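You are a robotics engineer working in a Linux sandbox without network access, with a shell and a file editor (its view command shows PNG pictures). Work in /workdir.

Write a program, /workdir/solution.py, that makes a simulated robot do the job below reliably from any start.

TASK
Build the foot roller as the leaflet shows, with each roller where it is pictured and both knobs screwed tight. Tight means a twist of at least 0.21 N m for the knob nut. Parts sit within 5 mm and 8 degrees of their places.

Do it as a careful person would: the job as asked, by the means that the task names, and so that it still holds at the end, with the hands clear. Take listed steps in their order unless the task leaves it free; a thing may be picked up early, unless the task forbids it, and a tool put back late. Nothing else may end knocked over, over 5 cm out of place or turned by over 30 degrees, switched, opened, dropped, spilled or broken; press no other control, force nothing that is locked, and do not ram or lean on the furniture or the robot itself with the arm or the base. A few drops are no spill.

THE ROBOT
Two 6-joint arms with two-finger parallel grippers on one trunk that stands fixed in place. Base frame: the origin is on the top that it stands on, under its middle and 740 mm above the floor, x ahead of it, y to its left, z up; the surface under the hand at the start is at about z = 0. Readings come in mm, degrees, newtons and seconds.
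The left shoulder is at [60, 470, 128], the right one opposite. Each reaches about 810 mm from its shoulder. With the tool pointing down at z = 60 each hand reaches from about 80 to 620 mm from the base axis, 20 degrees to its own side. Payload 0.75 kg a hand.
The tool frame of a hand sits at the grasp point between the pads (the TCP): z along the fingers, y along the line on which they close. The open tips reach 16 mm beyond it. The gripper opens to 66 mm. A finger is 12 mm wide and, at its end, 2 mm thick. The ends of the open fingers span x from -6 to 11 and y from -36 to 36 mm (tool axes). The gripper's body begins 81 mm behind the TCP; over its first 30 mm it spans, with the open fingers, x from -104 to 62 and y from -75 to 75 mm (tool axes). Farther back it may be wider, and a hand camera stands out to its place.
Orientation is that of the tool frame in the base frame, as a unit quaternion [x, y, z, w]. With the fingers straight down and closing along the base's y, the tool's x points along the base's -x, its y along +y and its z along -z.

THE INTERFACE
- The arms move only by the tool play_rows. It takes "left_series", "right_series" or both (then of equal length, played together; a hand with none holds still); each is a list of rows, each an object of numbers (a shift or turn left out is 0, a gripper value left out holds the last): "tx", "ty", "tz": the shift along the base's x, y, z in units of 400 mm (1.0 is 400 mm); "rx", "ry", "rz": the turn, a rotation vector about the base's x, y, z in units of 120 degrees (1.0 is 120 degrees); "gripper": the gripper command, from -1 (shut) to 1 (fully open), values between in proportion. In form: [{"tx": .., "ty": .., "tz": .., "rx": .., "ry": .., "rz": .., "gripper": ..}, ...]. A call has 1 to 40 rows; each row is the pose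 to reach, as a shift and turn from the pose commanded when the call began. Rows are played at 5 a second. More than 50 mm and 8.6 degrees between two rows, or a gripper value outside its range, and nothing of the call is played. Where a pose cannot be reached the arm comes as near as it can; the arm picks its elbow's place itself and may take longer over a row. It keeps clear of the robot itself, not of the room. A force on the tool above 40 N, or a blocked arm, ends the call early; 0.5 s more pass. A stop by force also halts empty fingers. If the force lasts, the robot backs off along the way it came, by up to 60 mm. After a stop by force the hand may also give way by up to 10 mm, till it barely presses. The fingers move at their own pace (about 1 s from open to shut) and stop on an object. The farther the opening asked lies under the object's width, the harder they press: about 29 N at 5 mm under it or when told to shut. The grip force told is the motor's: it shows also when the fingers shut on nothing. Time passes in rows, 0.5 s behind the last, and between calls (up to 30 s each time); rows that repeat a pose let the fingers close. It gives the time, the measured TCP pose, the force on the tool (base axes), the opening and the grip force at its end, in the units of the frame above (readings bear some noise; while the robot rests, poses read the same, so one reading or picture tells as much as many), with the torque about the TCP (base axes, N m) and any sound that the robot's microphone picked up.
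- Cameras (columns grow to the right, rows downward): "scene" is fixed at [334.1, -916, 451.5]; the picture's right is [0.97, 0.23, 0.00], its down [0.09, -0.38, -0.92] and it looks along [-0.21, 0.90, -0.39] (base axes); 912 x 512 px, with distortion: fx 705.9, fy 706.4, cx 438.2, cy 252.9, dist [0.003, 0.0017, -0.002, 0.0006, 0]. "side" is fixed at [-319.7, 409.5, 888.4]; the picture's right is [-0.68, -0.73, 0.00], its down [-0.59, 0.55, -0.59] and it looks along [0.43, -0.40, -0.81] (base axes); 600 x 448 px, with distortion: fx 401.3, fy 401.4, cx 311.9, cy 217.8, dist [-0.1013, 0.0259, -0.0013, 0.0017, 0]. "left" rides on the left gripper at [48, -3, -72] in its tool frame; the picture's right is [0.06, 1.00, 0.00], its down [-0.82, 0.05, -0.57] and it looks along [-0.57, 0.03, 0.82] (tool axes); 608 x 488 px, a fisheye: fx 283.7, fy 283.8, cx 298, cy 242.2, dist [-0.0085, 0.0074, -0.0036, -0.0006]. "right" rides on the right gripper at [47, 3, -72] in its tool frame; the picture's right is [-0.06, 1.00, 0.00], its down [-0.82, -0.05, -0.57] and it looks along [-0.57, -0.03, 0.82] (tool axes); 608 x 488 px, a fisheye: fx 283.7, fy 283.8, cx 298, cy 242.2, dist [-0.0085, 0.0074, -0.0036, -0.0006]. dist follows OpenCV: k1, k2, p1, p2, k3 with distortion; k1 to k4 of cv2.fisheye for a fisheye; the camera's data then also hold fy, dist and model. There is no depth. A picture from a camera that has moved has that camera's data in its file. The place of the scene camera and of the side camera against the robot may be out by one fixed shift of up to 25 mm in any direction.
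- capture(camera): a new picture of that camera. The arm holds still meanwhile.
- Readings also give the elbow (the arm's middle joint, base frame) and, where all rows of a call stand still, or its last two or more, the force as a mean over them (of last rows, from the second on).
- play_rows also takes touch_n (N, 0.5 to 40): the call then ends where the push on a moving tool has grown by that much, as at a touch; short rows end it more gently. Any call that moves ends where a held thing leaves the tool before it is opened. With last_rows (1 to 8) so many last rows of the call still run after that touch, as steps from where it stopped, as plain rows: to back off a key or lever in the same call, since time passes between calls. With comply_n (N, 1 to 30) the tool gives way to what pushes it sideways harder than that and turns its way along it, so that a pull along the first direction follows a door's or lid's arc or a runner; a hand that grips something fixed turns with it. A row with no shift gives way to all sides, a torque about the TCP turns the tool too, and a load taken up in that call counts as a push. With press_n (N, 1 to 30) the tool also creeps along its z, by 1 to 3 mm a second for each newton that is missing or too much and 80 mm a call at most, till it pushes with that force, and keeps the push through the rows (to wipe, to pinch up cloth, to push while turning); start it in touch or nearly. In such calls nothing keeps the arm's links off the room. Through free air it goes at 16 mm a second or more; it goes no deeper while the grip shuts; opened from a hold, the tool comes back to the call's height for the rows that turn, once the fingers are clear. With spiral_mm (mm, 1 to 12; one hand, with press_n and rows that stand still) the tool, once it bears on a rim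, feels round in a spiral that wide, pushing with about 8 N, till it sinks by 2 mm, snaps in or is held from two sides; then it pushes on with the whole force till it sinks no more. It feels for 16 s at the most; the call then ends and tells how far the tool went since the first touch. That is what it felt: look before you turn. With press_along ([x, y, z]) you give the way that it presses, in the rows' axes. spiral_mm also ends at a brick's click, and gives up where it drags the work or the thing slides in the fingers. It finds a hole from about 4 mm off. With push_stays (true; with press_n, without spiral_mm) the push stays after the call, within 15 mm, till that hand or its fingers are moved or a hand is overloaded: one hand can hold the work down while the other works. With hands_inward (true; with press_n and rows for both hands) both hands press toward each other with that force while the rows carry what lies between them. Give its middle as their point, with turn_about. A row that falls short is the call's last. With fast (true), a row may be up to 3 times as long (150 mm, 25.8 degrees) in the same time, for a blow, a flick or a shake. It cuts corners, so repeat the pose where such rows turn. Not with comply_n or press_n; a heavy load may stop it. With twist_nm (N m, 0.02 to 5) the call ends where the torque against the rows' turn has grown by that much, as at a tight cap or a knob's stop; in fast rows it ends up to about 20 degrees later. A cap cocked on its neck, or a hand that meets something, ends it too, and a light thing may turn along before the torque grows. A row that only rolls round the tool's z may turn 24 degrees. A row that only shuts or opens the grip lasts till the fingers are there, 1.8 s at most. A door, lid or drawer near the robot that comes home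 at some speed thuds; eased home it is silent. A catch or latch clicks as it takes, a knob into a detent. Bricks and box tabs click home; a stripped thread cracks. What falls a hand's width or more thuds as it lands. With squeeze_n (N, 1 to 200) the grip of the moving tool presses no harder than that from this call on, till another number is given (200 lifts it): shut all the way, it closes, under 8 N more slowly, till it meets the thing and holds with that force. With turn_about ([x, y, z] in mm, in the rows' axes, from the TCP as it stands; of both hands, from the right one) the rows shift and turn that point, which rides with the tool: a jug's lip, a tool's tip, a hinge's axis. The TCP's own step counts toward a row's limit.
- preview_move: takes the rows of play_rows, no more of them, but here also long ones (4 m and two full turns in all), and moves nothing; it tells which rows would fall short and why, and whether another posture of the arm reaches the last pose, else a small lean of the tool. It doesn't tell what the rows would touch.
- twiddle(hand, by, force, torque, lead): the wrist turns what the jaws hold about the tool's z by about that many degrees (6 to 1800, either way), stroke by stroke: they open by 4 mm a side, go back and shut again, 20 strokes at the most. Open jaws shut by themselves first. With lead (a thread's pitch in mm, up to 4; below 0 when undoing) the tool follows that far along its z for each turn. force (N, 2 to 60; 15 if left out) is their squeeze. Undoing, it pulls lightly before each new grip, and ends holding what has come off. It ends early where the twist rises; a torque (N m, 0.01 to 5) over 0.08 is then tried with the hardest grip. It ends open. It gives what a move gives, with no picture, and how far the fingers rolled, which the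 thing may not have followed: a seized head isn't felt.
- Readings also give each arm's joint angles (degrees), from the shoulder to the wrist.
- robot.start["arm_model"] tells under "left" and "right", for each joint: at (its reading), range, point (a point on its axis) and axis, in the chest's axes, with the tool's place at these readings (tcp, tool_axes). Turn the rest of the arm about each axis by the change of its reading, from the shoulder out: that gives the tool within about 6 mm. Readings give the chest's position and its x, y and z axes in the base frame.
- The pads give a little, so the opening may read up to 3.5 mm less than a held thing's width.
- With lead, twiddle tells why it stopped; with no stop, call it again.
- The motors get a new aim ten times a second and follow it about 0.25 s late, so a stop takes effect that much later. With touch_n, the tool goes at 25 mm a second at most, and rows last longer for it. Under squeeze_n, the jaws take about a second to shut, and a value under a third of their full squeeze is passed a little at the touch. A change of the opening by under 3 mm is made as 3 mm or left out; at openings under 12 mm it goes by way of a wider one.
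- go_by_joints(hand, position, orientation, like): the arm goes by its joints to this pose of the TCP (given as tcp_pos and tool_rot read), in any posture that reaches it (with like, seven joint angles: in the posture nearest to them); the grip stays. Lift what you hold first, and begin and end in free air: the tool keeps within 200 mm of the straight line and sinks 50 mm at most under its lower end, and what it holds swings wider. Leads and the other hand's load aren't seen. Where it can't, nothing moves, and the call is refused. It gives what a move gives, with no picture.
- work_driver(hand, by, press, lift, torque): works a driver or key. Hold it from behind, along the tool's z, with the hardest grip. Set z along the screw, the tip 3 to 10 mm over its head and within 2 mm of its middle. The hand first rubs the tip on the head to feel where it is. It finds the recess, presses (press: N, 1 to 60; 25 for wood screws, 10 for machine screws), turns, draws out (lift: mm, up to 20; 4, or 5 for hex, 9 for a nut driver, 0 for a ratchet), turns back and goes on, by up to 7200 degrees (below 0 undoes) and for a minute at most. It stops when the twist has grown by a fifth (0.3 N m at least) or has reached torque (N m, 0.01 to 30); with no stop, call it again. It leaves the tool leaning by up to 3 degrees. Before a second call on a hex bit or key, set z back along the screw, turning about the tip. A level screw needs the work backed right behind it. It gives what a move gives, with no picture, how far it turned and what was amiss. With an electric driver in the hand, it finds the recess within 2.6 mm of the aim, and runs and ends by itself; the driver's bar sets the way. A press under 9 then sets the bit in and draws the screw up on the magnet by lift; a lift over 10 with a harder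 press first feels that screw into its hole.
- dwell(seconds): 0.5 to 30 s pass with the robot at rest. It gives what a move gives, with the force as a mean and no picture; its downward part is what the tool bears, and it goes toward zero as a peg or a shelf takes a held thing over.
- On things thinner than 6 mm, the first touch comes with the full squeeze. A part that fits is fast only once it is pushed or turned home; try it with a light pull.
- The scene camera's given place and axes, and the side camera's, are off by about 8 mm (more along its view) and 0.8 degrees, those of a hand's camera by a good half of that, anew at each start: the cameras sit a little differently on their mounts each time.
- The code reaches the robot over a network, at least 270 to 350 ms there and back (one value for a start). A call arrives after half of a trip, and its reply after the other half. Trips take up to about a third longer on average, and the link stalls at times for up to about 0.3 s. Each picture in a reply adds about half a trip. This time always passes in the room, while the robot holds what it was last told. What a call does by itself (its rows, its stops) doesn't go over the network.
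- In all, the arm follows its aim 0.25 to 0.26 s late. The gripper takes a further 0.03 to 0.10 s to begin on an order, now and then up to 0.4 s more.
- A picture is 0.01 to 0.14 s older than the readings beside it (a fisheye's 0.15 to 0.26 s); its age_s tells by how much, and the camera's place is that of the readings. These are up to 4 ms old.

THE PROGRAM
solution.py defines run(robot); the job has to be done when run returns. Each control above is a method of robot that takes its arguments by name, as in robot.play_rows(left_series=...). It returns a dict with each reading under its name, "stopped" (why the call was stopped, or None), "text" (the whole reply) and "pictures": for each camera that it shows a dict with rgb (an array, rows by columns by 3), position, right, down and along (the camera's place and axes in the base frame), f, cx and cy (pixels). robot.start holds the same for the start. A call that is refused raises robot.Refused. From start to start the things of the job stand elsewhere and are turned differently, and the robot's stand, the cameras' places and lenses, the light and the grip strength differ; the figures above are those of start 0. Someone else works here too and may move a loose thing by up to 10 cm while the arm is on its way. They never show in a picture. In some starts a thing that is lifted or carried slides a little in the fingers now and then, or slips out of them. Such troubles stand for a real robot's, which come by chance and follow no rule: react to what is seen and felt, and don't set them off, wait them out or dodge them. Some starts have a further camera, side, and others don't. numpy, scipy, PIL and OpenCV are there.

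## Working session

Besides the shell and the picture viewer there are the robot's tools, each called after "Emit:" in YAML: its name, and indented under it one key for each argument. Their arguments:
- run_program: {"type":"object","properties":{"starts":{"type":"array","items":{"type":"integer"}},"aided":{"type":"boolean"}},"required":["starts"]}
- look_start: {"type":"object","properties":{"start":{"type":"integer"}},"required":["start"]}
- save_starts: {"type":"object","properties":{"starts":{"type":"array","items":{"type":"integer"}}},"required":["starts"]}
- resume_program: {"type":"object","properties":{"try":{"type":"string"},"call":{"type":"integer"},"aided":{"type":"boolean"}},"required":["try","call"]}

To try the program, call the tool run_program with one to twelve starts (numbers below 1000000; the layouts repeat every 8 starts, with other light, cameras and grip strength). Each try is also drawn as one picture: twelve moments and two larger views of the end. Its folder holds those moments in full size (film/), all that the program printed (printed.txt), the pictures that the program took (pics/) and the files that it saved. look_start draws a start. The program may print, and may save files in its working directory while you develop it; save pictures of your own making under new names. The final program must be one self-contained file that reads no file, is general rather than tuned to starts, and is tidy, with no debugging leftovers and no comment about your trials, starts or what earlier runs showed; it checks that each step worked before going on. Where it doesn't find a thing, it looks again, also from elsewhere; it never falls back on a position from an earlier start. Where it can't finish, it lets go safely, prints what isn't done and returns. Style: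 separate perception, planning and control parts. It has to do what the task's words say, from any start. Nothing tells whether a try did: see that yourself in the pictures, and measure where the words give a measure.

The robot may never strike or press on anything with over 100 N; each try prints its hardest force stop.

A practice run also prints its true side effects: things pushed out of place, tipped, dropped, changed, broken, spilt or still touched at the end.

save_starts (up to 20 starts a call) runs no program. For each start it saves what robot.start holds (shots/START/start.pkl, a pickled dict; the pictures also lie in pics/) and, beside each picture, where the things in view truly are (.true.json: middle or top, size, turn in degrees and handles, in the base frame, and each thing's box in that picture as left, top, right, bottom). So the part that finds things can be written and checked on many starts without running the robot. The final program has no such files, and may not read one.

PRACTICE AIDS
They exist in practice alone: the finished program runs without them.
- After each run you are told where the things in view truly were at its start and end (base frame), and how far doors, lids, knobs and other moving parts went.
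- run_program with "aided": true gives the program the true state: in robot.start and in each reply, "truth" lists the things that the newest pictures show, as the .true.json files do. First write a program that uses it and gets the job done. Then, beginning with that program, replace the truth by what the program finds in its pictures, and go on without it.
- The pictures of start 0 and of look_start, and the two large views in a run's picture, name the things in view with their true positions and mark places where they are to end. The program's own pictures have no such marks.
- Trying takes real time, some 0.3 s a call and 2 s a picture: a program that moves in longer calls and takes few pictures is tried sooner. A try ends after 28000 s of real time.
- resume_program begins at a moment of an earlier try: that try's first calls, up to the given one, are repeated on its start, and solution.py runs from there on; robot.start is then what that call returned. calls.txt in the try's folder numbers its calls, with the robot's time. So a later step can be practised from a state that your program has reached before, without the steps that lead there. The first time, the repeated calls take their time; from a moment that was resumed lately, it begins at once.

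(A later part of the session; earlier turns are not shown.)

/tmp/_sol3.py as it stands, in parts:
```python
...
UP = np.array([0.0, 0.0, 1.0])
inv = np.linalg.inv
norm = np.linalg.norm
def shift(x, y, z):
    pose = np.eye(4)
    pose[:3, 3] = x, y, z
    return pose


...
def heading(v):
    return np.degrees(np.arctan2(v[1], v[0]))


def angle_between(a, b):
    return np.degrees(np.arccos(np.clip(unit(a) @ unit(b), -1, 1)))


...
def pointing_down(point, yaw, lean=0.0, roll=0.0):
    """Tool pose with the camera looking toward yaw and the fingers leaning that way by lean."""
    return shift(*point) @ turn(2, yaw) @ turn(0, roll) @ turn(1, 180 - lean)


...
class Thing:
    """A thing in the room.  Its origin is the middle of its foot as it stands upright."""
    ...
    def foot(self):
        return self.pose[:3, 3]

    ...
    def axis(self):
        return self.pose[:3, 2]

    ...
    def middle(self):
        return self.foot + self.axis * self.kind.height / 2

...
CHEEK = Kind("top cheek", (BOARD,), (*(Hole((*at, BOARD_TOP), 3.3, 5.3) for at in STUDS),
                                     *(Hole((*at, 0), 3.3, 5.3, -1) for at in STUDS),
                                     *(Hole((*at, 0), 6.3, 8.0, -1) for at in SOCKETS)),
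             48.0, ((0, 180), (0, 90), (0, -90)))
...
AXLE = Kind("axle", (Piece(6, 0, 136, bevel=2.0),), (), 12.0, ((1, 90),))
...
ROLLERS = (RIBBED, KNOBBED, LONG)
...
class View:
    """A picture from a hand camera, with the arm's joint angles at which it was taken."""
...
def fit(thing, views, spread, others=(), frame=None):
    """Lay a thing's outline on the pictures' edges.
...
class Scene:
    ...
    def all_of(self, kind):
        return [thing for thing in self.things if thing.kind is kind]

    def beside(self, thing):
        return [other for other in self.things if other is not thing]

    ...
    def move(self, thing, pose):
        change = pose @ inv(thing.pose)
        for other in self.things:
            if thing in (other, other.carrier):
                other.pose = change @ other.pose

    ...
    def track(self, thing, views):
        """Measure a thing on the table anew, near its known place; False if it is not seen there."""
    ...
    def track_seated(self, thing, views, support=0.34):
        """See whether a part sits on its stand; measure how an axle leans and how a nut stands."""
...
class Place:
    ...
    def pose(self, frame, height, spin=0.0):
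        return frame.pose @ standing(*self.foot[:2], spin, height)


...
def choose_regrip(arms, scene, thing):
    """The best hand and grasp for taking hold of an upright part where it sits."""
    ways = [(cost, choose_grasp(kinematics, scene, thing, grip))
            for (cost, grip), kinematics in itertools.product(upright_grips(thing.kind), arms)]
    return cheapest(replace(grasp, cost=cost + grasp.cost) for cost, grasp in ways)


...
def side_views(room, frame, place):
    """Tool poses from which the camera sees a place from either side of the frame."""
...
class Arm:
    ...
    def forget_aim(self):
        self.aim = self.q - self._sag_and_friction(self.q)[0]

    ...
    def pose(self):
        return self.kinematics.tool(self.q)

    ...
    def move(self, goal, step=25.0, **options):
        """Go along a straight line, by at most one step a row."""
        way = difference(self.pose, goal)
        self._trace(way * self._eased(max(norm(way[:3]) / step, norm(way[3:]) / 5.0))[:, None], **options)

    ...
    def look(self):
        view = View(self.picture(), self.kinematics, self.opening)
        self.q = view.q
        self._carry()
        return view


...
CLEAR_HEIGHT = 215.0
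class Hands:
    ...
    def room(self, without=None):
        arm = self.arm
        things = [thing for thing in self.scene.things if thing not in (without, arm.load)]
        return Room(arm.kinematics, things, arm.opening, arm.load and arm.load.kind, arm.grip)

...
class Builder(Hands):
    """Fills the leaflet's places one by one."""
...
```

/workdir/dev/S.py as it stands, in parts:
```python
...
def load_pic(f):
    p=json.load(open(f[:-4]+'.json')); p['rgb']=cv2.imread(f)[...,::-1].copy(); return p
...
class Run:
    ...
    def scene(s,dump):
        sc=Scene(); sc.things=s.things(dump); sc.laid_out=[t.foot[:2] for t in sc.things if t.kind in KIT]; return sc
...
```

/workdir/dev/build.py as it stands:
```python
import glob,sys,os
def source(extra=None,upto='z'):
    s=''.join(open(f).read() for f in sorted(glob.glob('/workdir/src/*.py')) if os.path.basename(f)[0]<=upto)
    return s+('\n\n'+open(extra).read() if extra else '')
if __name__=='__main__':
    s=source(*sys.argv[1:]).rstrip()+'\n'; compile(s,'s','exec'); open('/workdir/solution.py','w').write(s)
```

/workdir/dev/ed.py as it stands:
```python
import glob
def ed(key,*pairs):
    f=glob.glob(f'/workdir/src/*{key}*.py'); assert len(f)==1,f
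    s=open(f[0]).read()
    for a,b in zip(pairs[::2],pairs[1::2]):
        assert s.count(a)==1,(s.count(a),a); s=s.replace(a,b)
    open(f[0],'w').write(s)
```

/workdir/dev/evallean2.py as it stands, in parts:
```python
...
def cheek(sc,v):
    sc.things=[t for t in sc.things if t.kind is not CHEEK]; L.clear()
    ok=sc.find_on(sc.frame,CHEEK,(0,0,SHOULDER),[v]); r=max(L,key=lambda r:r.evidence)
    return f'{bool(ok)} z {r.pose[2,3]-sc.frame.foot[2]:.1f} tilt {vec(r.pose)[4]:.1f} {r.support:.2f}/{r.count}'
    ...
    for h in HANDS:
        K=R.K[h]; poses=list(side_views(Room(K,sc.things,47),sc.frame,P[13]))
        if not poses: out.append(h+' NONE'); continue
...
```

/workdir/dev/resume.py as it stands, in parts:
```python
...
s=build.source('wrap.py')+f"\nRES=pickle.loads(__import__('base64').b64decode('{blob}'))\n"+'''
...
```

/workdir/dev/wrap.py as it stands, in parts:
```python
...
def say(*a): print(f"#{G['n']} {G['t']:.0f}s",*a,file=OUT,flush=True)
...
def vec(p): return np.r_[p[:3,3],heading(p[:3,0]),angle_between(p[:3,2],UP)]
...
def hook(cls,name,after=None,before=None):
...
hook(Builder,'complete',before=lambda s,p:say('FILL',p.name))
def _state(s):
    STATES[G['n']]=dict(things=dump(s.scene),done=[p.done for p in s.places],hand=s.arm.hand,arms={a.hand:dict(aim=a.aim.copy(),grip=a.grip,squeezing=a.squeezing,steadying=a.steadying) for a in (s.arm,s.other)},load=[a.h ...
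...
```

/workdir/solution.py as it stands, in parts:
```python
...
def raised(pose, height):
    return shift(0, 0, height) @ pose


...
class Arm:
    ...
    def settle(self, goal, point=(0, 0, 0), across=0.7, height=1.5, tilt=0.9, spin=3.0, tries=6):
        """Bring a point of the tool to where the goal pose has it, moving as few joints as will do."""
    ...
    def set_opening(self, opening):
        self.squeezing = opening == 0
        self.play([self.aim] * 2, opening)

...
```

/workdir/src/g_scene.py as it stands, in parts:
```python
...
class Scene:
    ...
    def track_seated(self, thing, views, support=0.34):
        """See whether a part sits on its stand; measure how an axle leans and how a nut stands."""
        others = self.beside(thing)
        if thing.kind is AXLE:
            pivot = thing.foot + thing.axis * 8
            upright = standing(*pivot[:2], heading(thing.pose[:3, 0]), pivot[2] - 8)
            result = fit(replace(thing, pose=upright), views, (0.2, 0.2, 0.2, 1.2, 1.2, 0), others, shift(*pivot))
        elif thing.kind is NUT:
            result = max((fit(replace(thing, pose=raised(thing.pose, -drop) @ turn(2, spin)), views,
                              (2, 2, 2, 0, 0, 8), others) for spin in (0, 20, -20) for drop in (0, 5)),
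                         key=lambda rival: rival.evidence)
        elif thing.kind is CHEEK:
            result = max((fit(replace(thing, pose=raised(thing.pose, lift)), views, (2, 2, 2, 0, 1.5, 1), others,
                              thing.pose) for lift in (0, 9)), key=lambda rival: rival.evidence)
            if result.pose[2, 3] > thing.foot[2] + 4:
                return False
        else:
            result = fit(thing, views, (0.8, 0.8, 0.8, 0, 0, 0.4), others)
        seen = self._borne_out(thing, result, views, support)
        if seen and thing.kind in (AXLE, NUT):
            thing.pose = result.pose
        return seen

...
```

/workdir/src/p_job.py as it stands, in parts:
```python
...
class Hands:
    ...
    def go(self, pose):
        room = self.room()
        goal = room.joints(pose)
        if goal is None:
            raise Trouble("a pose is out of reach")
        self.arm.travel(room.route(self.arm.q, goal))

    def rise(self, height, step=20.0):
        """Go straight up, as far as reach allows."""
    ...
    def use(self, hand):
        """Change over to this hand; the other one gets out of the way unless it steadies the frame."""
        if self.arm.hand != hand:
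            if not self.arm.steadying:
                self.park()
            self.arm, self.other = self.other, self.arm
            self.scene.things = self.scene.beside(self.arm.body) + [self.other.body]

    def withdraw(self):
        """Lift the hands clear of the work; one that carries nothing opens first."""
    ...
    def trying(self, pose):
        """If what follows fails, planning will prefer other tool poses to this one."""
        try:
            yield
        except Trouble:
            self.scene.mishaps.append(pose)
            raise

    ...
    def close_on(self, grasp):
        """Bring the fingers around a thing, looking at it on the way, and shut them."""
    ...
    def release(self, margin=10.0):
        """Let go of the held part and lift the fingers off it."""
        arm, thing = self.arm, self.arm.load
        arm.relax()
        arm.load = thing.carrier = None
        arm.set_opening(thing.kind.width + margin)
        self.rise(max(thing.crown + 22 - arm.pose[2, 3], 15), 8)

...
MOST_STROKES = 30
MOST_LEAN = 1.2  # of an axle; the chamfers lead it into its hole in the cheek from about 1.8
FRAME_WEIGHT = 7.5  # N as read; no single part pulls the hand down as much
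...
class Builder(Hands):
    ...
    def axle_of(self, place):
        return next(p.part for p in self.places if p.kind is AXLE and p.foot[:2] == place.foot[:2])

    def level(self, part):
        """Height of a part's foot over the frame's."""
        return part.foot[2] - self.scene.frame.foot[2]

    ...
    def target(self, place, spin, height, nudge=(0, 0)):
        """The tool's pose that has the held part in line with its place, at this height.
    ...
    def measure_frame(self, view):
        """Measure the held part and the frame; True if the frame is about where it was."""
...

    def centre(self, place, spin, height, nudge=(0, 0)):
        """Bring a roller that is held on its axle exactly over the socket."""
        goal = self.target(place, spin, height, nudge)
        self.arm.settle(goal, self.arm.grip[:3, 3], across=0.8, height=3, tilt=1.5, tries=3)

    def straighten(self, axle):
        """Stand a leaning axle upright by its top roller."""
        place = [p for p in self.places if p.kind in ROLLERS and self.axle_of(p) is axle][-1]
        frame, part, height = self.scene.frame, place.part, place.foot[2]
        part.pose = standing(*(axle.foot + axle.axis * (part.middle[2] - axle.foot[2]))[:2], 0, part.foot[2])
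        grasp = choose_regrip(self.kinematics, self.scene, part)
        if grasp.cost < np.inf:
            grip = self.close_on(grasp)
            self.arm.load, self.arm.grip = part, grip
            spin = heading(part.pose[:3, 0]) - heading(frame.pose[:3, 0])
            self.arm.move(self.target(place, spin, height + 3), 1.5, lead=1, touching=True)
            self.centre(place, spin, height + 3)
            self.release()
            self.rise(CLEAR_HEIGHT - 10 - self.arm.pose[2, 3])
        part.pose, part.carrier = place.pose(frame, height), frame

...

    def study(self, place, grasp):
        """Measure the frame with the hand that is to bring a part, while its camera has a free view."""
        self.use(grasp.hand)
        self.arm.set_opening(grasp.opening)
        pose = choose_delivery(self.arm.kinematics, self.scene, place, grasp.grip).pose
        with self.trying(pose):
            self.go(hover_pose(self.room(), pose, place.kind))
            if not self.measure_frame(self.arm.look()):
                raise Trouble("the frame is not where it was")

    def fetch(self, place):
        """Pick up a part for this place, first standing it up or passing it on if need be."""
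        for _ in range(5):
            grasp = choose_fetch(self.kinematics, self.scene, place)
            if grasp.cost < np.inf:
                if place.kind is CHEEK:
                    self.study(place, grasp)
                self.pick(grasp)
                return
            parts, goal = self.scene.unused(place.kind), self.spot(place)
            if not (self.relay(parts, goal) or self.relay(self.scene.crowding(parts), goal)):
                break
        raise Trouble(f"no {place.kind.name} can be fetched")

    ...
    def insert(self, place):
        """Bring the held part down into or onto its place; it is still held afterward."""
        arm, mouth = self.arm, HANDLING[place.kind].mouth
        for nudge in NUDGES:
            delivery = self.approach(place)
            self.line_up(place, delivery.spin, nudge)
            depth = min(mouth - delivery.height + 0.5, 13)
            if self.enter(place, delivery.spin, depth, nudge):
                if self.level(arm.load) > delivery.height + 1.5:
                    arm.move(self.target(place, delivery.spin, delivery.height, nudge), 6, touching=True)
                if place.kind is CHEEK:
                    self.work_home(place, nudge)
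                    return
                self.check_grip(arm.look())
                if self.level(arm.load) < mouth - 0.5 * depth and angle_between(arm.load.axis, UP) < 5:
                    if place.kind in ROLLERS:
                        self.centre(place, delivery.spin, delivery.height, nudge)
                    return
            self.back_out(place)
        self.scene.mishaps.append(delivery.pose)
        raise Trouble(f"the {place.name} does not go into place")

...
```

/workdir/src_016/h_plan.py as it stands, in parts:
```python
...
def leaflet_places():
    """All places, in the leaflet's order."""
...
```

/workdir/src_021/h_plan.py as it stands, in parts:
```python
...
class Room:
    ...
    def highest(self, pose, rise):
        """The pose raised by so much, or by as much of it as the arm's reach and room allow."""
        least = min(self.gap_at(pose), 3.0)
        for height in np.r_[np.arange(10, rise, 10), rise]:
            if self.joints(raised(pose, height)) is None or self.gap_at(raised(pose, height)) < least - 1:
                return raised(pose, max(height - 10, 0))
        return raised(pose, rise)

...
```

```bash
cd /workdir/dev; python3 - <<'E'
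from ed import ed
ed('i_choose', '''def side_views(room, frame, place):''','''def side_views(room, frame, place, distance=110.0, height=230.0):''',
 '''place.pose(frame, 230, side + aside) @ pointing_down((-110, 0, 0), 0), aside)''','''place.pose(frame, height, side + aside) @ pointing_down((-distance, 0, 0), 0), aside)''')
ed('p_job','''side_views(self.room(), scene.frame, place), 1):''','''side_views(self.room(), scene.frame, place, 0, CLEAR_HEIGHT), 1):''',
 '''"""Look at the axles from beside the frame, and right those that would miss the cheek's holes."""''','''"""Look at the axles from above, and right those that would miss the cheek's holes."""''')
E
sed -i 's/sc.frame,P\[13\]))/sc.frame,P[13],0,215))/' evallean2.py; python3 evallean2.py | cut -c1-90; grep -n "^40[0-9] \|^41[0-9] \|^42[0-9] \|^43[0-9] " /workdir/runs/021_start126/calls.txt | cut -d: -f2 | tr '\n' ';'
cat > x_lean.py <<'E'
_r0=Builder.survey
def _r1(s):
    _r0(s)
    for a in (s.arm,s.other): a.forget_aim()
Builder.survey=_r1
hook(Builder,'straighten',before=lambda s,a:say(' STRAIGHTEN',vec(a.pose)))
hook(Builder,'highest_hole',after=lambda s,r,b,h:say('   highest hole',round(r,1)))
E
python3 resume.py 022_start126 395 x_lean.py
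```

```text
start112 left left[44, 44, 45] right[44, 44, 11] ['r0.0', 'l0.1', 'r0.0'] 2.0s | True z 13
start113 left left[45, 45, 45] right[43, 44, 45] ['l0.0', 'l0.1', 'r0.0'] 1.7s | True z 13
start114 right left[44, 44, 0] right[6, 44, 44] ['r0.0', 'r0.2', 'l0.0'] 1.8s | True z 132
start115 left left[45, 45, 45] right[44, 44, 10] ['r0.0', 'l0.1', 'r0.0'] 1.9s | True z 13
start116 left left[45, 45, 45] right[44, 44, 45] ['l0.0', 'l0.1', 'r0.0'] 1.9s | True z 13
start117 right left[45, 44, 1] right[2, 44, 45] ['l0.0', 'r0.2', 'l0.0'] 1.9s | True z 132
start118 left left[45, 44, 45] right NONE ['l0.0', 'l0.1', 'l0.0'] 1.7s | True z 131.2 til
start119 left left[42, 43, 43] right[43, 43, 44] ['l0.0', 'l0.1', 'r0.0'] 1.7s | True z 13
start120 left left[44, 44, 44] right[46, 45, 1] ['r0.0', 'l0.1', 'r0.0'] 1.8s | True z 132
start121 left left[45, 44, 45] right[43, 43, 43] ['l0.0', 'l0.1', 'r0.0'] 1.9s | True z 13
start122 right left[45, 44, 17] right[9, 44, 44] ['r0.0', 'r0.2', 'l0.0'] 1.8s | True z 13
start123 left left[44, 44, 44] right[45, 45, 10] ['r0.0', 'l0.1', 'r0.0'] 1.9s | True z 13
start126 left left[44, 45, 44] right NONE ['l0.0', 'l0.1', 'l0.0'] 1.7s | True z 131.8 til
021_126 False z 138.4 tilt 3.8 0.77/173
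400 871.9 s play_rows;401 873.8 s play_rows;402 874.2 s capture;403 880.8 s play_rows;404 882.6 s play_rows;405 889.8 s play_rows;406 890.2 s capture;407 892.5 s play_rows;408 897.1 s play_rows;409 897.5 s capture;410 900.4 s play_rows;411 900.9 s capture;412 902.4 s play_rows;413 905.5 s play_rows;414 906.8 s play_rows;415 908.6 s play_rows;416 911.6 s play_rows;417 915.1 s play_rows;418 915.5 s capture;419 920.5 s play_rows;420 920.9 s capture;421 925.1 s play_rows;422 926.7 s play_rows;423 927.2 s capture;424 929.3 s play_rows;425 937.6 s play_rows;426 939.7 s play_rows;427 940.2 s capture;428 943.0 s play_rows;429 943.3 s capture;430 952.1 s play_rows;431 953.4 s play_rows;432 955.2 s play_rows;433 957.5 s play_rows;434 959.5 s play_rows;435 959.8 s capture;436 967.2 s play_rows;437 968.5 s play_rows;438 973.9 s play_rows;439 974.3 s capture;
```

Emit:
resume_program:
  try: "021_start126"
  call: 402
  aided: true

```text
start 126: the program ran to its end; ended at 1712 s after 391 calls; force stops 0; side effects: none; picture: runs/023_start126/film.png
truly, at the start (base frame, mm): roller frame middle [183.0, 72.0, 82.0], turned -91.0 degrees; axle middle [267.0, 389.0, 73.0], turned -91.0 degrees; axle middle [266.0, 343.0, 73.0], turned -91.0 degrees; axle middle [266.0, 297.0, 73.0], turned -91.0 degrees; ribbed roller middle [-22.0, 168.0, 14.0], turned -113.0 degrees; knobbed roller middle [100.0, 23.0, 14.0], turned -58.0 degrees; knobbed roller middle [91.0, -107.0, 14.0], turned -122.0 degrees; ribbed roller middle [76.0, 345.0, 14.0], turned -110.0 degrees; ribbed roller middle [163.0, 231.0, 14.0], turned -107.0 degrees; knobbed roller middle [175.0, -93.0, 14.0], turned -83.0 degrees; knobbed roller middle [166.0, -174.0, 14.0], turned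 -103.0 degrees; ribbed roller middle [185.0, 296.0, 14.0], turned -68.0 degrees; long roller middle [234.0, 458.0, 27.0], turned -113.0 degrees; long roller middle [58.0, -243.0, 27.0], turned -70.0 degrees; top cheek middle [262.0, -185.0, 10.0], turned -86.0 degrees; knob nut middle [58.0, 155.0, 13.0], turned -108.0 degrees
truly, at the end (base frame, mm): roller frame middle [181.0, 71.0, 82.0], turned -92.0 degrees; axle middle [190.0, 70.0, 73.0], turned -136.0 degrees; axle middle [192.0, 122.0, 73.0], turned -126.0 degrees; axle middle [189.0, 18.0, 73.0], turned -91.0 degrees; ribbed roller middle [192.0, 122.0, 88.0], turned -100.0 degrees; knobbed roller middle [188.0, 18.0, 34.0], turned 31.0 degrees; knobbed roller middle [192.0, 122.0, 61.0], turned -106.0 degrees; ribbed roller middle [189.0, 18.0, 115.0], turned 8.0 degrees; ribbed roller middle [192.0, 121.0, 34.0], turned 178.0 degrees; knobbed roller middle [188.0, 18.0, 88.0], turned -72.0 degrees; knobbed roller middle [192.0, 122.0, 115.0], turned -121.0 degrees; ribbed roller middle [188.0, 18.0, 61.0], turned -82.0 degrees; long roller middle [190.0, 70.0, 47.0], turned 168.0 degrees; long roller middle [190.0, 71.0, 101.0], turned -85.0 degrees; top cheek middle [182.0, 70.0, 141.0], turned -92.0 degrees; knob nut middle [178.0, 168.0, 164.0], turned -120.0 degrees
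top cheek: the top cheek does not go down over the axles
The foot roller is built and both knobs are tight.
```

```bash
cd /workdir; cp dev/solution_021.py solution.py; awk '/FILL top cheek/,/FILL left knob/' runs/023_start126/out.txt | cut -c1-165
```

```text
#396 876s FILL top cheek
#398 879s    track frame ok 0.62/665 [186.5  69.4   0.3 -90.4   0.0] d [0.2 0.3 0.0] err[ 3.5 -2.6 -0.2] ttilt 0 tyaw -91
#398 879s    track_seated axle ok 0.73/43 [195.0  17.6   5.2 -90.4   0.2] d [-0.0 -0.0 -0.0] err[ 4.2 -2.4  0.2] ttilt 0 tyaw -90
#398 879s    track_seated axle ok 0.80/43 [195.3  69.4   5.2 -90.4   0.2] d [ 0.0  0.0 -0.0] err[ 3.4 -2.4  0.2] ttilt 0 tyaw -135
#398 879s    track_seated axle FAIL 0.31/42 [195.8 121.3   5.3 -90.4   1.2] d [-0.2  0.1  0.0] err[2.9 0.2 0.2] ttilt 3 tyaw -124
#402 894s    track frame ok 0.55/470 [186.5  70.2   0.3 -90.5   0.0] d [-0.1  0.8  0.0] err[ 3.5 -1.8 -0.2] ttilt 0 tyaw -91
#402 894s  close_on top cheek right [ 266.1 -186.4   20.7  -85.4  160.0] cost 6.6
#405 902s    track top cheek ok 0.86/131 [ 266.2 -186.7    1.0  -85.4    0.0] d [ 0.1 -0.4  0.3] err[ 4.2 -1.7  1.0] ttilt 0 tyaw -86
#407 905s    track top cheek ok 0.82/168 [ 266.0 -187.7    1.2  -85.4    0.0] d [-0.1 -1.0  0.2] err[ 4.0 -2.7  1.2] ttilt 0 tyaw -86
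#409 910s    settle True 1 [-0.1  0.7 -0.1] [ 0.2 -0.3 -0.2] F [ 1.1 -0.5  1.1]
#410 912s    grip 47.5 30.0
#413 918s    track_held top cheek ok 0.71/114 [ 262.5 -190.3  186.3  -85.7    1.4] d [-0.4 -0.1  1.0] err[ 3.7 -3.2  0.3] ttilt 1 tyaw -86
#415 923s    track_held top cheek ok 0.69/113 [ 85.4 100.3 198.0 -90.2   0.3] d [0.0 0.1 0.0] err[ 3.4 -3.7  1.0] ttilt 1 tyaw -90
#415 923s    track frame ok 0.54/233 [186.1  70.1   0.3 -90.6   0.0] d [-0.4 -0.2  0.0] err[ 3.1 -1.9 -0.2] ttilt 0 tyaw -91
#415 923s  line_up 0.0 (0, 0)
#418 930s    track_held top cheek ok 0.75/113 [187.0  70.2 169.3 -90.5   0.3] d [ 0.0  0.0 -0.0] err[ 2.9 -2.9  1.3] ttilt 1 tyaw -91
#419 932s    move miss [ 0.1 -0.2  2.1  0.1 -0.1  0.0] F [ 0.4  0.7 -0.4] foot [186.5  70.0 167.3] 
#421 943s    move miss [ 0.0 -0.9  3.0  0.5  0.2 -0.2] F [0.3 0.3 0.4] foot [186.3  69.4 153.2] 
#422 943s    track_held top cheek ok 0.73/113 [186.3  69.4 153.1 -90.6   0.1] d [ 0.0 -0.3  0.0] err[ 3.3 -3.6  1.1] ttilt 0 tyaw -91
#422 943s    highest hole 153.0
#423 946s    move miss [ 0.2  0.6  7.4  0.8 -0.3 -0.1] F [ 2.4 -1.7 11.4] foot [186.6  71.1 138.7] 
#424 946s    track_held top cheek ok 0.74/118 [186.6  71.7 138.8 -90.7   3.9] d [-0.0  0.9  0.2] err[ 3.6 -3.0  0.8] ttilt 4 tyaw -91
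#424 946s    highest hole 142.1
#426 955s    track_held top cheek ok 0.75/122 [185.9  70.9 139.0 -90.6   3.3] d [-0.0  0.6  0.1] err[ 2.9 -2.7  1.0] ttilt 3 tyaw -91
#426 955s    highest hole 141.8
#428 964s    track_held top cheek ok 0.74/125 [185.0  70.6 139.1 -90.3   3.4] d [-0.0  0.5  0.1] err[ 3.0 -2.0  1.1] ttilt 3 tyaw -90
#428 964s    highest hole 141.9
#430 969s  PUT_DOWN
#432 974s    track_held top cheek ok 0.67/125 [ 123.8 -149.2   46.5  -90.4    0.2] d [-0.0  0.0 -0.1] err[ 3.8 -2.3  0.5] ttilt 0 tyaw -91
#434 979s    settle True 1 [-0.1 -1.1 -0.5] [-0.4  0.0 -0.2] F [1.3 0.9 1.4]
#435 982s    move miss [-0.4 -0.3  1.4  0.3 -0.1  0.2] F [-0.8 -3.5 10.8] foot [ 124.6 -150.2    0.9] 
#438 988s TROUBLE the top cheek does not go down over the axles
#440 994s  SEARCH [ 125.5 -150.7   43.4]
#454 1037s    track frame ok 0.62/701 [185.9  68.7   0.3 -90.3   0.0] d [-0.4 -1.5  0.0] err[ 3.9 -2.3 -0.2] ttilt 0 tyaw -90
#454 1037s    track_seated axle ok 0.74/44 [194.5  16.9   5.2 -90.3   0.1] d [ 0.0  0.0 -0.0] err[ 3.6 -2.2  0.2] ttilt 0 tyaw -90
#454 1037s    track_seated axle ok 0.78/45 [194.7  68.7   5.2 -90.3   0.2] d [-0.0  0.0 -0.0] err[ 3.8 -2.2  0.2] ttilt 0 tyaw -135
#454 1037s    track_seated axle ok 0.81/44 [195.0 120.7   5.2 -90.3   2.1] d [-0.1  0.1 -0.0] err[ 3.7 -2.8  0.2] ttilt 2 tyaw -124
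#454 1037s  STRAIGHTEN [195.0 120.7   5.2 -90.3   2.1]
#454 1037s  close_on knobbed roller left [194.6 116.6 122.3  90.0 168.0] cost 0.2
#457 1046s    track frame ok 0.69/521 [185.3  68.5   0.3 -90.3   0.0] d [-0.6 -0.2  0.0] err[ 3.3 -2.5 -0.2] ttilt 0 tyaw -90
#457 1046s    track_seated knobbed roller ok 0.75/95 [194.0 116.4 101.3 -90.0   0.0] d [-0.2  0.4  0.3] err[ 4.0 -2.6 -0.2] ttilt 0 tyaw -119
#459 1050s    track frame ok 0.68/592 [185.3  68.7   0.3 -90.4   0.0] d [0.0 0.2 0.0] err[ 3.3 -2.3 -0.2] ttilt 0 tyaw -90
#459 1050s    track_seated knobbed roller ok 0.74/147 [194.1 116.6 101.3 -90.1   0.0] d [-0.2 -0.2  0.4] err[ 4.1 -2.4 -0.2] ttilt 0 tyaw -119
#461 1056s    grip 35.8 29.8
#462 1058s    move miss [ 0.4  0.1 -0.7  0.3 -0.2 -0.1] F [ 1.9 -2.8  0.3] foot [194.8 120.6 103.5] 
#468 1071s    track frame ok 0.68/699 [185.6  68.9   0.3 -90.2   0.0] d [0.2 0.2 0.0] err[ 3.6 -2.1 -0.2] ttilt 0 tyaw -90
#468 1071s    track_seated axle ok 0.76/44 [194.1  17.1   5.2 -90.2   0.1] d [ 0.0  0.0 -0.0] err[ 3.2 -2.0  0.2] ttilt 0 tyaw -90
#468 1071s    track_seated axle ok 0.80/45 [194.3  68.9   5.2 -90.2   0.1] d [-0.0  0.0 -0.0] err[ 3.5 -2.1  0.2] ttilt 0 tyaw -135
#468 1071s    track_seated axle ok 0.80/44 [194.5 120.7   5.2 -90.2   0.3] d [-0.0 -0.3 -0.0] err[ 3.6 -2.7  0.2] ttilt 0 tyaw -124
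#471 1080s    track frame ok 0.69/439 [186.0  68.8   0.3 -90.6   0.0] d [ 0.4 -0.1  0.0] err[ 4.0 -2.2 -0.2] ttilt 0 tyaw -90
#471 1080s  close_on top cheek left [ 124.6 -150.2   20.0   89.4  160.0] cost 6.9
#474 1086s    track top cheek ok 0.85/154 [ 125.1 -149.6    0.3  -90.4    0.0] d [0.5 0.6 0.3] err[ 4.1 -2.6  0.3] ttilt 0 tyaw -91
#476 1089s    track top cheek ok 0.81/168 [ 125.0 -148.9    0.5  -90.4    0.0] d [-0.1  0.7  0.2] err[ 4.0 -1.9  0.5] ttilt 0 tyaw -91
#478 1094s    settle True 1 [ 0.3 -0.3  0.0] [-0.0  0.1 -0.1] F [-0.1  0.4  1.2]
#479 1096s    grip 47.5 29.7
#482 1102s    track_held top cheek ok 0.75/110 [ 125.4 -149.9  148.8  -90.8    0.5] d [0.2 0.3 0.9] err[ 5.3 -2.9  0.8] ttilt 0 tyaw -91
#484 1106s    track_held top cheek ok 0.71/110 [ 84.4  40.6 197.2 -90.6   0.1] d [-0.0  0.1  0.0] err[ 3.4 -2.4  1.2] ttilt 0 tyaw -91
#484 1106s    track frame ok 0.74/135 [186.1  69.0   0.3 -90.8   0.0] d [0.2 0.2 0.0] err[ 4.1 -2.0 -0.2] ttilt 0 tyaw -90
#484 1106s  line_up 0.0 (0, 0)
#492 1120s    settle True 6 [ 0.0 -0.1  0.2] [-0.2 -0.2  0.1] F [ 0.8 -2.0 -1.4]
#493 1120s    track_held top cheek ok 0.73/110 [186.1  68.6 170.2 -90.8   0.3] d [ 0.0  0.1 -0.0] err[ 4.1 -2.4  1.2] ttilt 0 tyaw -91
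#494 1123s    move miss [ 1.0 -0.5  3.0 -0.2 -0.2 -0.1] F [ 1.9 -3.6 -1.4] foot [187.1  68.2 168.3] 
#496 1133s    move miss [ 0.9 -1.5  1.4 -0.6 -0.1  0.1] F [ 0.5 -0.7  0.3] foot [186.9  67.2 151.6] 
#497 1133s    track_held top cheek ok 0.73/107 [186.8  67.5 151.4 -90.4   0.7] d [0.0 0.5 0.1] err[ 3.8 -1.7  0.4] ttilt 1 tyaw -90
#497 1133s    highest hole 152.3
#498 1136s    move miss [ 0.9 -1.3  2.6 -0.3 -0.1  0.3] F [0.5 0.6 0.0] foot [186.9  67.4 133.9] 
#499 1136s    track_held top cheek ok 0.75/105 [186.8  67.4 133.7 -90.5   0.4] d [-0.0 -0.0 -0.0] err[ 3.8 -1.6  0.7] ttilt 1 tyaw -91
#499 1136s    highest hole 133.8
#504 1144s    track_seated top cheek ok 0.82/149 [186.0  68.8 131.3 -90.7   0.0] d [ 0.9 -2.3  0.7] err[ 3.0 -0.2  0.3] ttilt 1 tyaw -90
#504 1144s    track frame ok 0.78/159 [187.0  65.6   0.3 -90.4   0.0] d [ 1.0 -3.2  0.0] err[ 4.0 -3.4 -0.2] ttilt 0 tyaw -90
#504 1144s FILL left knob nut
```

```bash
cd /workdir/dev; python3 - <<'E'
from ed import ed
import re
ed('i_choose', '''def side_views(room, frame, place, distance=110.0, height=230.0):''','''def side_views(room, frame, place):''',
 '''place.pose(frame, height, side + aside) @ pointing_down((-distance, 0, 0), 0), aside)''','''place.pose(frame, 230, side + aside) @ pointing_down((-110, 0, 0), 0), aside)''')
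ed('g_scene','''            result = fit(replace(thing, pose=upright), views, (0.2, 0.2, 0.2, 1.2, 1.2, 0), others, shift(*pivot))
''','''            propped = any(other.kind in ROLLERS and norm(other.foot - pivot) < 15 for other in others)
            play = 2.2 if propped else 1.2
            result = fit(replace(thing, pose=upright), views, (0.2, 0.2, 0.2, play, play, 0), others, shift(*pivot))
''')
s=open('/workdir/src/p_job.py').read()
a,b=s.index('    def straighten(self, axle):'),s.index('    def study(self')
s=s[:a]+'''    def straighten(self, place, grasp):
        """Take hold of a top roller where its leaning axle has it, and bring it over the socket."""
        frame, part, axle, height = self.scene.frame, place.part, self.axle_of(place), place.foot[2]
        offset = axle.axis[:2] * (part.middle[2] - axle.foot[2])
        try:
            grip = self.close_on(replace(grasp, pose=shift(*offset, 0) @ part.pose @ inv(grasp.grip)))
            self.arm.load, self.arm.grip = part, grip
            spin = heading(part.pose[:3, 0]) - heading(frame.pose[:3, 0])
            self.arm.move(self.target(place, spin, height + 3), 1.5, lead=1, touching=True)
            self.centre(place, spin, height + 3)
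            self.release()
        finally:
            part.pose, part.carrier, self.arm.load = place.pose(frame, height), frame, None
            self.scene.things = self.scene.beside(part) + [part]
        self.rise(CLEAR_HEIGHT - 10 - self.arm.pose[2, 3])

    def true_up(self, axle):
        """Look at a filled axle from above, and right it if it would miss its hole in the cheek."""
        place = [p for p in self.places if p.kind in ROLLERS and self.axle_of(p) is axle][-1]
        for _ in range(3):
            grasp = choose_regrip(self.kinematics, self.scene, place.part)
            if grasp.cost == np.inf:
                return
            place.part.pose = grasp.pose @ grasp.grip
            self.use(grasp.hand)
            with self.trying(grasp.pose):
                self.go(self.room().highest(grasp.pose, CLEAR_HEIGHT - 10 - grasp.pose[2, 3]))
            view = self.arm.look()
            if self.measure_frame(view):
                if not self.scene.track_seated(axle, [view], 0.44):
                    self.scene.mishaps.append(grasp.pose)
                elif angle_between(axle.axis, UP) > MOST_LEAN:
                    self.straighten(place, grasp)
                else:
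                    return

'''+s[b:]
s=s.replace('''            if place.kind is CHEEK:
                self.true_up(place)
''','''            for axle in self.scene.all_of(AXLE) if place.kind is CHEEK else ():
                self.true_up(axle)
''')
open('/workdir/src/p_job.py','w').write(s)
E
grep -n -A12 "def highest" ../src/h_plan.py
cat > evallean3.py <<'E'
from S import *
import S
_f=fit; L=[]
def f2(*a,**k): r=_f(*a,**k); L.append(r); return r
S.fit=f2
P=leaflet_places()
def lean(sc,v,p):
    a=min(sc.all_of(AXLE),key=lambda a:norm(a.foot-p.pose(sc.frame,5)[:3,3])); ok=sc.track_seated(a,[v],0.44); r=L[-1]
    return f'{"Y" if ok else "n"} {vec(r.pose)[4]:.1f} {r.support:.2f}/{r.count}'
worst=[]
for d in sorted(glob.glob('/workdir/runs/018*')+glob.glob('/workdir/runs/020*'))+['/workdir/runs/022_start126']:
    R=Run(d); st=R.c['states']; out=[]
    for k in (10,12,13):
        n=min(n for n in st if sum(st[n]['done'])==k); out.append(lean(R.scene(st[n]['things']),R.view(n),P[k-1]))
    ch=[]
    for f in R.fits:
        if f['tag']=='track_seated' and f['kind']=='axle' and len(f['views'])==1 and f['n'] in st and sum(st[f['n']]['done'])>=6:
            sc=R.scene(f['scene']); a=min(sc.all_of(AXLE),key=lambda a:norm(a.pose-f['before'])); sc.track_seated(a,[R.view(f['views'][0][0])])
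            ch.append(norm(a.top-Thing(AXLE,f['pose']).top))
    print(d[-8:],' | '.join(out),f'approach fits changed by at most {max(ch):.2f}')
Q='/workdir/runs/021_start126/pics/'
for name,k in (('430_left',12),('454_left',13)):
    n=min(n for n in st if sum(st[n]['done'])==k); sc=R.scene(st[n]['things']); v=View(load_pic(Q+name+'.png'),R.K['left'],47); print(name,sc.track(sc.frame,[v]),lean(sc,v,P[k-1]))
R=Run('023_start126'); print('023',lean(R.scene(R.c['states'][398]['things']),R.view(398),P[11]))
E
python3 evallean3.py
```

```text
95:    def highest(self, pose, rise):
96-        """The pose raised by so much, or by as much of it as the arm's reach and room allow."""
97-        least = min(self.gap_at(pose), 3.0)
98-        for height in np.r_[np.arange(10, rise, 10), rise]:
99-            if self.joints(raised(pose, height)) is None or self.gap_at(raised(pose, height)) < least - 1:
100-                return raised(pose, max(height - 10, 0))
101-        return raised(pose, rise)
102-
103-    def lifted(self, q, rise):
104-        """A posture that much higher, with the fingers leaning outward as far as reach demands."""
105-        pose = raised(self.kinematics.tool(q), rise)
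106-        for lean in (0, 12, 24, 36):
107-            high = self.joints(moved(pose, np.r_[0, 0, 0, -lean * turn(2, q[0])[:3, 1]]))
start100 Y 0.2 0.77/43 | Y 0.2 0.80/47 | Y 0.8 0.73/48 approach fits changed by at most 0.03
start101 Y 0.3 0.79/46 | Y 0.2 0.71/48 | Y 0.1 0.73/48 approach fits changed by at most 0.02
start102 Y 0.2 0.85/48 | Y 0.2 0.75/52 | Y 0.3 0.62/45 approach fits changed by at most 0.01
start103 Y 0.1 0.81/48 | Y 0.1 0.81/48 | Y 0.5 0.73/48 approach fits changed by at most 0.01
start104 Y 0.1 0.77/44 | Y 0.2 0.83/48 | Y 0.2 0.69/49 approach fits changed by at most 0.01
start105 Y 0.6 0.76/47 | Y 0.2 0.78/49 | Y 0.1 0.72/49 approach fits changed by at most 0.01
start106 Y 0.1 0.80/45 | Y 0.1 0.84/48 | Y 0.3 0.71/49 approach fits changed by at most 0.03
start107 Y 0.1 0.69/44 | Y 0.3 0.80/49 | Y 1.5 0.71/48 approach fits changed by at most 0.02
start108 Y 0.3 0.83/44 | Y 0.7 0.85/48 | Y 0.6 0.71/47 approach fits changed by at most 0.02
start109 Y 0.2 0.84/47 | Y 0.8 0.79/50 | Y 0.3 0.71/48 approach fits changed by at most 0.01
start110 Y 0.2 0.81/50 | Y 0.2 0.76/50 | Y 1.2 0.69/43 approach fits changed by at most 0.03
start111 Y 0.7 0.84/48 | Y 0.6 0.84/48 | Y 0.3 0.68/49 approach fits changed by at most 0.01
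start112 Y 0.1 0.69/45 | Y 0.3 0.80/49 | Y 0.3 0.67/50 approach fits changed by at most 0.01
start113 Y 0.0 0.83/48 | Y 0.1 0.84/49 | Y 0.3 0.69/49 approach fits changed by at most 0.00
start114 Y 0.3 0.81/46 | Y 0.9 0.75/48 | Y 0.3 0.65/47 approach fits changed by at most 0.01
start115 Y 0.3 0.73/44 | Y 0.9 0.80/47 | Y 0.2 0.72/49 approach fits changed by at most 0.01
start116 Y 0.1 0.75/45 | Y 0.2 0.78/48 | Y 0.3 0.69/49 approach fits changed by at most 0.02
start117 Y 0.1 0.78/47 | Y 0.6 0.77/48 | Y 0.4 0.64/49 approach fits changed by at most 0.00
start118 Y 0.1 0.84/47 | Y 0.1 0.73/50 | Y 0.2 0.66/43 approach fits changed by at most 0.00
start119 Y 0.2 0.81/47 | Y 0.3 0.80/48 | Y 0.2 0.69/47 approach fits changed by at most 0.01
start120 Y 0.3 0.74/43 | Y 0.3 0.77/49 | Y 0.4 0.69/47 approach fits changed by at most 0.01
start121 Y 0.5 0.83/46 | Y 2.4 0.83/48 | Y 0.3 0.72/48 approach fits changed by at most 0.01
start122 Y 0.2 0.77/47 | Y 0.2 0.78/50 | Y 0.7 0.71/48 approach fits changed by at most 0.03
start123 Y 0.4 0.83/44 | Y 0.7 0.82/49 | Y 0.5 0.67/49 approach fits changed by at most 0.04
start126 Y 0.3 0.82/49 | Y 1.3 0.77/51 | Y 0.3 0.73/44 approach fits changed by at most 0.01
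430_left True n 0.0 0.00/0
454_left True Y 0.2 0.68/44
023 Y 2.9 0.81/43
```

```bash
cd /workdir/dev; python3 - <<'E'
from ed import ed
s=open('/workdir/src/p_job.py').read()
a,b=s.index('    def centre(self'),s.index('    def study(self')
s=s[:a]+'''    def straighten(self, axle, grasp):
        """Take hold of a top roller where its leaning axle has it, and bring it over the socket."""
        arm, part = self.arm, grasp.thing
        offset = shift(*axle.axis[:2] * (part.middle[2] - axle.foot[2]), 0)
        grip = self.close_on(replace(grasp, pose=offset @ part.pose @ inv(grasp.grip)))
        part.pose = inv(offset) @ part.pose
        goal = raised(part.pose, 3) @ inv(grip)
        arm.move(goal, 1.5, lead=1, touching=True)
        arm.settle(goal, grip[:3, 3], height=3, tilt=1.5, tries=3)
        arm.set_opening(grasp.opening)
        self.withdraw()

    def true_up(self, axle):
        """Look at a filled axle from above, and right it if it would miss its hole in the cheek."""
        scene, place = self.scene, [p for p in self.places if p.kind in ROLLERS and self.axle_of(p) is axle][-1]
        for _ in range(3):
            place.part.pose = place.pose(scene.frame, place.foot[2])
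            grasp = choose_regrip(self.kinematics, scene, place.part)
            if grasp.cost == np.inf:
                return
            place.part.pose = grasp.pose @ grasp.grip
            self.use(grasp.hand)
            with self.trying(grasp.pose):
                self.go(self.room(place.part).highest(grasp.pose, CLEAR_HEIGHT - 10 - grasp.pose[2, 3]))
            view = self.arm.look()
            if not (self.measure_frame(view) and scene.track_seated(axle, [view], 0.44)):
                scene.mishaps.append(grasp.pose)
            elif angle_between(axle.axis, UP) > MOST_LEAN:
                self.straighten(axle, grasp)
            else:
                return

'''+s[b:]
open('/workdir/src/p_job.py','w').write(s)
ed('p_job','''MOST_LEAN = 1.2  # of an axle; the chamfers lead it into its hole in the cheek from about 1.8''','''MOST_LEAN = 1.0  # up to this, the chamfers lead an axle into its hole in the cheek''',
'''                if self.level(arm.load) > delivery.height + 1.5:
                    arm.move(self.target(place, delivery.spin, delivery.height, nudge), 6, touching=True)
''','''                goal = self.target(place, delivery.spin, delivery.height, nudge)
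                if self.level(arm.load) > delivery.height + 1.5:
                    arm.move(goal, 6, touching=True)
''','''                        self.centre(place, delivery.spin, delivery.height, nudge)
''','''                        arm.settle(goal, arm.grip[:3, 3], across=1.0, height=3, tilt=1.5, tries=2)
''')
E
python3 build.py; python3 unused.py; awk 'length>120{print FILENAME": "FNR": "length}' ../solution.py; diff ../src_021/p_job.py ../src/p_job.py | head -150; python3 - <<'E'
s=open('/workdir/dev/x_lean.py').read().replace("lambda s,a:say(' STRAIGHTEN'","lambda s,a,g:say(' STRAIGHTEN'")
open('/workdir/dev/x_lean.py','w').write(s)
E
python3 resume.py 022_start126 395 x_lean.py
```

```text
undefined []
never loaded []
attrs never read ['worth']
215a216
> MOST_LEAN = 1.0  # up to this, the chamfers lead an axle into its hole in the cheek
238c239,242
<         """The tool's pose that has the held part in line with its place, at this height."""
---
>         """The tool's pose that has the held part in line with its place, at this height.
> 
>         A roller meets its axle's top wherever that leans to; farther down it stands the axle upright.
>         """
240c244
<         if place.kind in ROLLERS:
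---
>         if place.kind in ROLLERS and height > AXLE_TOP - 20:
255a260,291
>     def straighten(self, axle, grasp):
>         """Take hold of a top roller where its leaning axle has it, and bring it over the socket."""
>         arm, part = self.arm, grasp.thing
>         offset = shift(*axle.axis[:2] * (part.middle[2] - axle.foot[2]), 0)
>         grip = self.close_on(replace(grasp, pose=offset @ part.pose @ inv(grasp.grip)))
>         part.pose = inv(offset) @ part.pose
>         goal = raised(part.pose, 3) @ inv(grip)
>         arm.move(goal, 1.5, lead=1, touching=True)
>         arm.settle(goal, grip[:3, 3], height=3, tilt=1.5, tries=3)
>         arm.set_opening(grasp.opening)
>         self.withdraw()
> 
>     def true_up(self, axle):
>         """Look at a filled axle from above, and right it if it would miss its hole in the cheek."""
>         scene, place = self.scene, [p for p in self.places if p.kind in ROLLERS and self.axle_of(p) is axle][-1]
>         for _ in range(3):
>             place.part.pose = place.pose(scene.frame, place.foot[2])
>             grasp = choose_regrip(self.kinematics, scene, place.part)
>             if grasp.cost == np.inf:
>                 return
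>             place.part.pose = grasp.pose @ grasp.grip
>             self.use(grasp.hand)
>             with self.trying(grasp.pose):
>                 self.go(self.room(place.part).highest(grasp.pose, CLEAR_HEIGHT - 10 - grasp.pose[2, 3]))
>             view = self.arm.look()
>             if not (self.measure_frame(view) and scene.track_seated(axle, [view], 0.44)):
>                 scene.mishaps.append(grasp.pose)
>             elif angle_between(axle.axis, UP) > MOST_LEAN:
>                 self.straighten(axle, grasp)
>             else:
>                 return
> 
324a361,365
>     def highest_hole(self, holes):
>         """Measure the held cheek for the level of the highest of these holes in its underside."""
>         self.check_grip(self.arm.look())
>         return apply(inv(self.scene.frame.pose) @ self.arm.load.pose, [(*at, 0) for at in holes])[:, 2].max()
> 
335,337c376
<         self.check_grip(arm.look())
<         holes = apply(inv(self.scene.frame.pose) @ arm.load.pose, [(*at, 0) for at in STUDS])
<         return holes[:, 2].max() < mouth - 3
---
>         return self.highest_hole(STUDS) < mouth - 3
350a390,401
>     def work_home(self, place, nudge):
>         """Work the cheek down over the axles; if one stays in its way, put it aside again."""
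>         height = self.highest_hole(SOCKETS)
>         for _ in range(2):
>             if height > SHOULDER + 4:
>                 self.arm.wiggle(self.target(place, 0, SHOULDER - 2, nudge))
>                 height = self.highest_hole(SOCKETS)
>         if height > AXLE_TOP - 3:
>             self.back_out(place)
>             self.put_down(self.spot(place))
>             raise Trouble(f"the {place.name} does not go down over the axles")
> 
358a410
>                 goal = self.target(place, delivery.spin, delivery.height, nudge)
360c412,415
<                     arm.move(self.target(place, delivery.spin, delivery.height, nudge), 6, touching=True)
---
>                     arm.move(goal, 6, touching=True)
>                 if place.kind is CHEEK:
>                     self.work_home(place, nudge)
>                     return
362,363d416
<                 if place.kind is CHEEK and self.level(arm.load) > delivery.height + 4:
<                     arm.wiggle(self.target(place, delivery.spin, delivery.height - 2, nudge))
364a418,419
>                     if place.kind in ROLLERS:
>                         arm.settle(goal, arm.grip[:3, 3], across=1.0, height=3, tilt=1.5, tries=2)
386a442,443
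>             for axle in self.scene.all_of(AXLE) if place.kind is CHEEK else ():
>                 self.true_up(axle)
```

Emit:
resume_program:
  try: "021_start126"
  call: 402
  aided: true

```text
start 126: the program ran to its end; ended at 1568 s after 338 calls; force stops 0; side effects: none; picture: runs/024_start126/film.png
truly, at the start (base frame, mm): roller frame middle [183.0, 72.0, 82.0], turned -91.0 degrees; axle middle [267.0, 389.0, 73.0], turned -91.0 degrees; axle middle [266.0, 343.0, 73.0], turned -91.0 degrees; axle middle [266.0, 297.0, 73.0], turned -91.0 degrees; ribbed roller middle [-22.0, 168.0, 14.0], turned -113.0 degrees; knobbed roller middle [100.0, 23.0, 14.0], turned -58.0 degrees; knobbed roller middle [91.0, -107.0, 14.0], turned -122.0 degrees; ribbed roller middle [76.0, 345.0, 14.0], turned -110.0 degrees; ribbed roller middle [163.0, 231.0, 14.0], turned -107.0 degrees; knobbed roller middle [175.0, -93.0, 14.0], turned -83.0 degrees; knobbed roller middle [166.0, -174.0, 14.0], turned -103.0 degrees; ribbed roller middle [185.0, 296.0, 14.0], turned -68.0 degrees; long roller middle [234.0, 458.0, 27.0], turned -113.0 degrees; long roller middle [58.0, -243.0, 27.0], turned -70.0 degrees; top cheek middle [262.0, -185.0, 10.0], turned -86.0 degrees; knob nut middle [58.0, 155.0, 13.0], turned -108.0 degrees
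truly, at the end (base frame, mm): roller frame middle [182.0, 73.0, 82.0], turned -91.0 degrees; axle middle [191.0, 72.0, 73.0], turned -136.0 degrees; axle middle [192.0, 124.0, 73.0], turned -125.0 degrees; axle middle [190.0, 20.0, 73.0], turned -90.0 degrees; ribbed roller middle [192.0, 124.0, 88.0], turned -99.0 degrees; knobbed roller middle [190.0, 20.0, 34.0], turned 32.0 degrees; knobbed roller middle [192.0, 124.0, 61.0], turned -105.0 degrees; ribbed roller middle [190.0, 20.0, 115.0], turned 8.0 degrees; ribbed roller middle [192.0, 124.0, 34.0], turned 179.0 degrees; knobbed roller middle [190.0, 20.0, 88.0], turned -71.0 degrees; knobbed roller middle [192.0, 124.0, 115.0], turned -120.0 degrees; ribbed roller middle [190.0, 20.0, 61.0], turned -81.0 degrees; long roller middle [191.0, 72.0, 47.0], turned 169.0 degrees; long roller middle [191.0, 73.0, 101.0], turned -85.0 degrees; top cheek middle [182.0, 73.0, 141.0], turned -91.0 degrees; knob nut middle [178.0, 170.0, 164.0], turned -101.0 degrees
The foot roller is built and both knobs are tight.
```

```bash
cd /workdir/dev; grep -h "STRAIGHTEN\|highest hole\|track_seated axle\|TIGHT" ../runs/024_start126/out.txt | cut -c1-90; python3 - <<'E'
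from ed import ed
ed('p_job','''self.go(self.room(place.part).highest(grasp.pose, CLEAR_HEIGHT - 10 - grasp.pose[2, 3]))''','''self.go(raised(grasp.pose, 85))''')
s=open('wrap.py').read()
if 'STRAIGHTEN' not in s:
    s=s.replace("def _state(s):","hook(Builder,'straighten',before=lambda s,a,g:say(' STRAIGHTEN',vec(a.pose)))\nhook(Builder,'highest_hole',after=lambda s,r,b,h:say('   highest hole',round(r,1)))\ndef _state(s):"); open('wrap.py','w').write(s)
E
sed -i '/^hook/d' x_lean.py; python3 build.py wrap.py; cp -r ../src ../src_025
```

```text
#398 884s    track_seated axle ok 0.74/45 [195.0  17.4   5.2 -90.2   0.4] d [-0.0  0.0 -0.
#400 888s    track_seated axle ok 0.78/47 [195.0  68.5   5.2 -90.4   0.4] d [-0.0 -0.0 -0.
#402 892s    track_seated axle ok 0.49/47 [195.9 121.3   5.3 -90.6   1.8] d [-0.0  0.1  0.
#402 892s  STRAIGHTEN [195.9 121.3   5.3 -90.6   1.8]
#417 920s    track_seated axle ok 0.78/47 [195.6 121.3   5.3 -90.6   0.9] d [-0.1 -0.1 -0.
#442 984s    highest hole 151.0
#444 987s    highest hole 134.0
#574 1250s  TIGHT 0.45
#721 1540s  TIGHT 0.44
```

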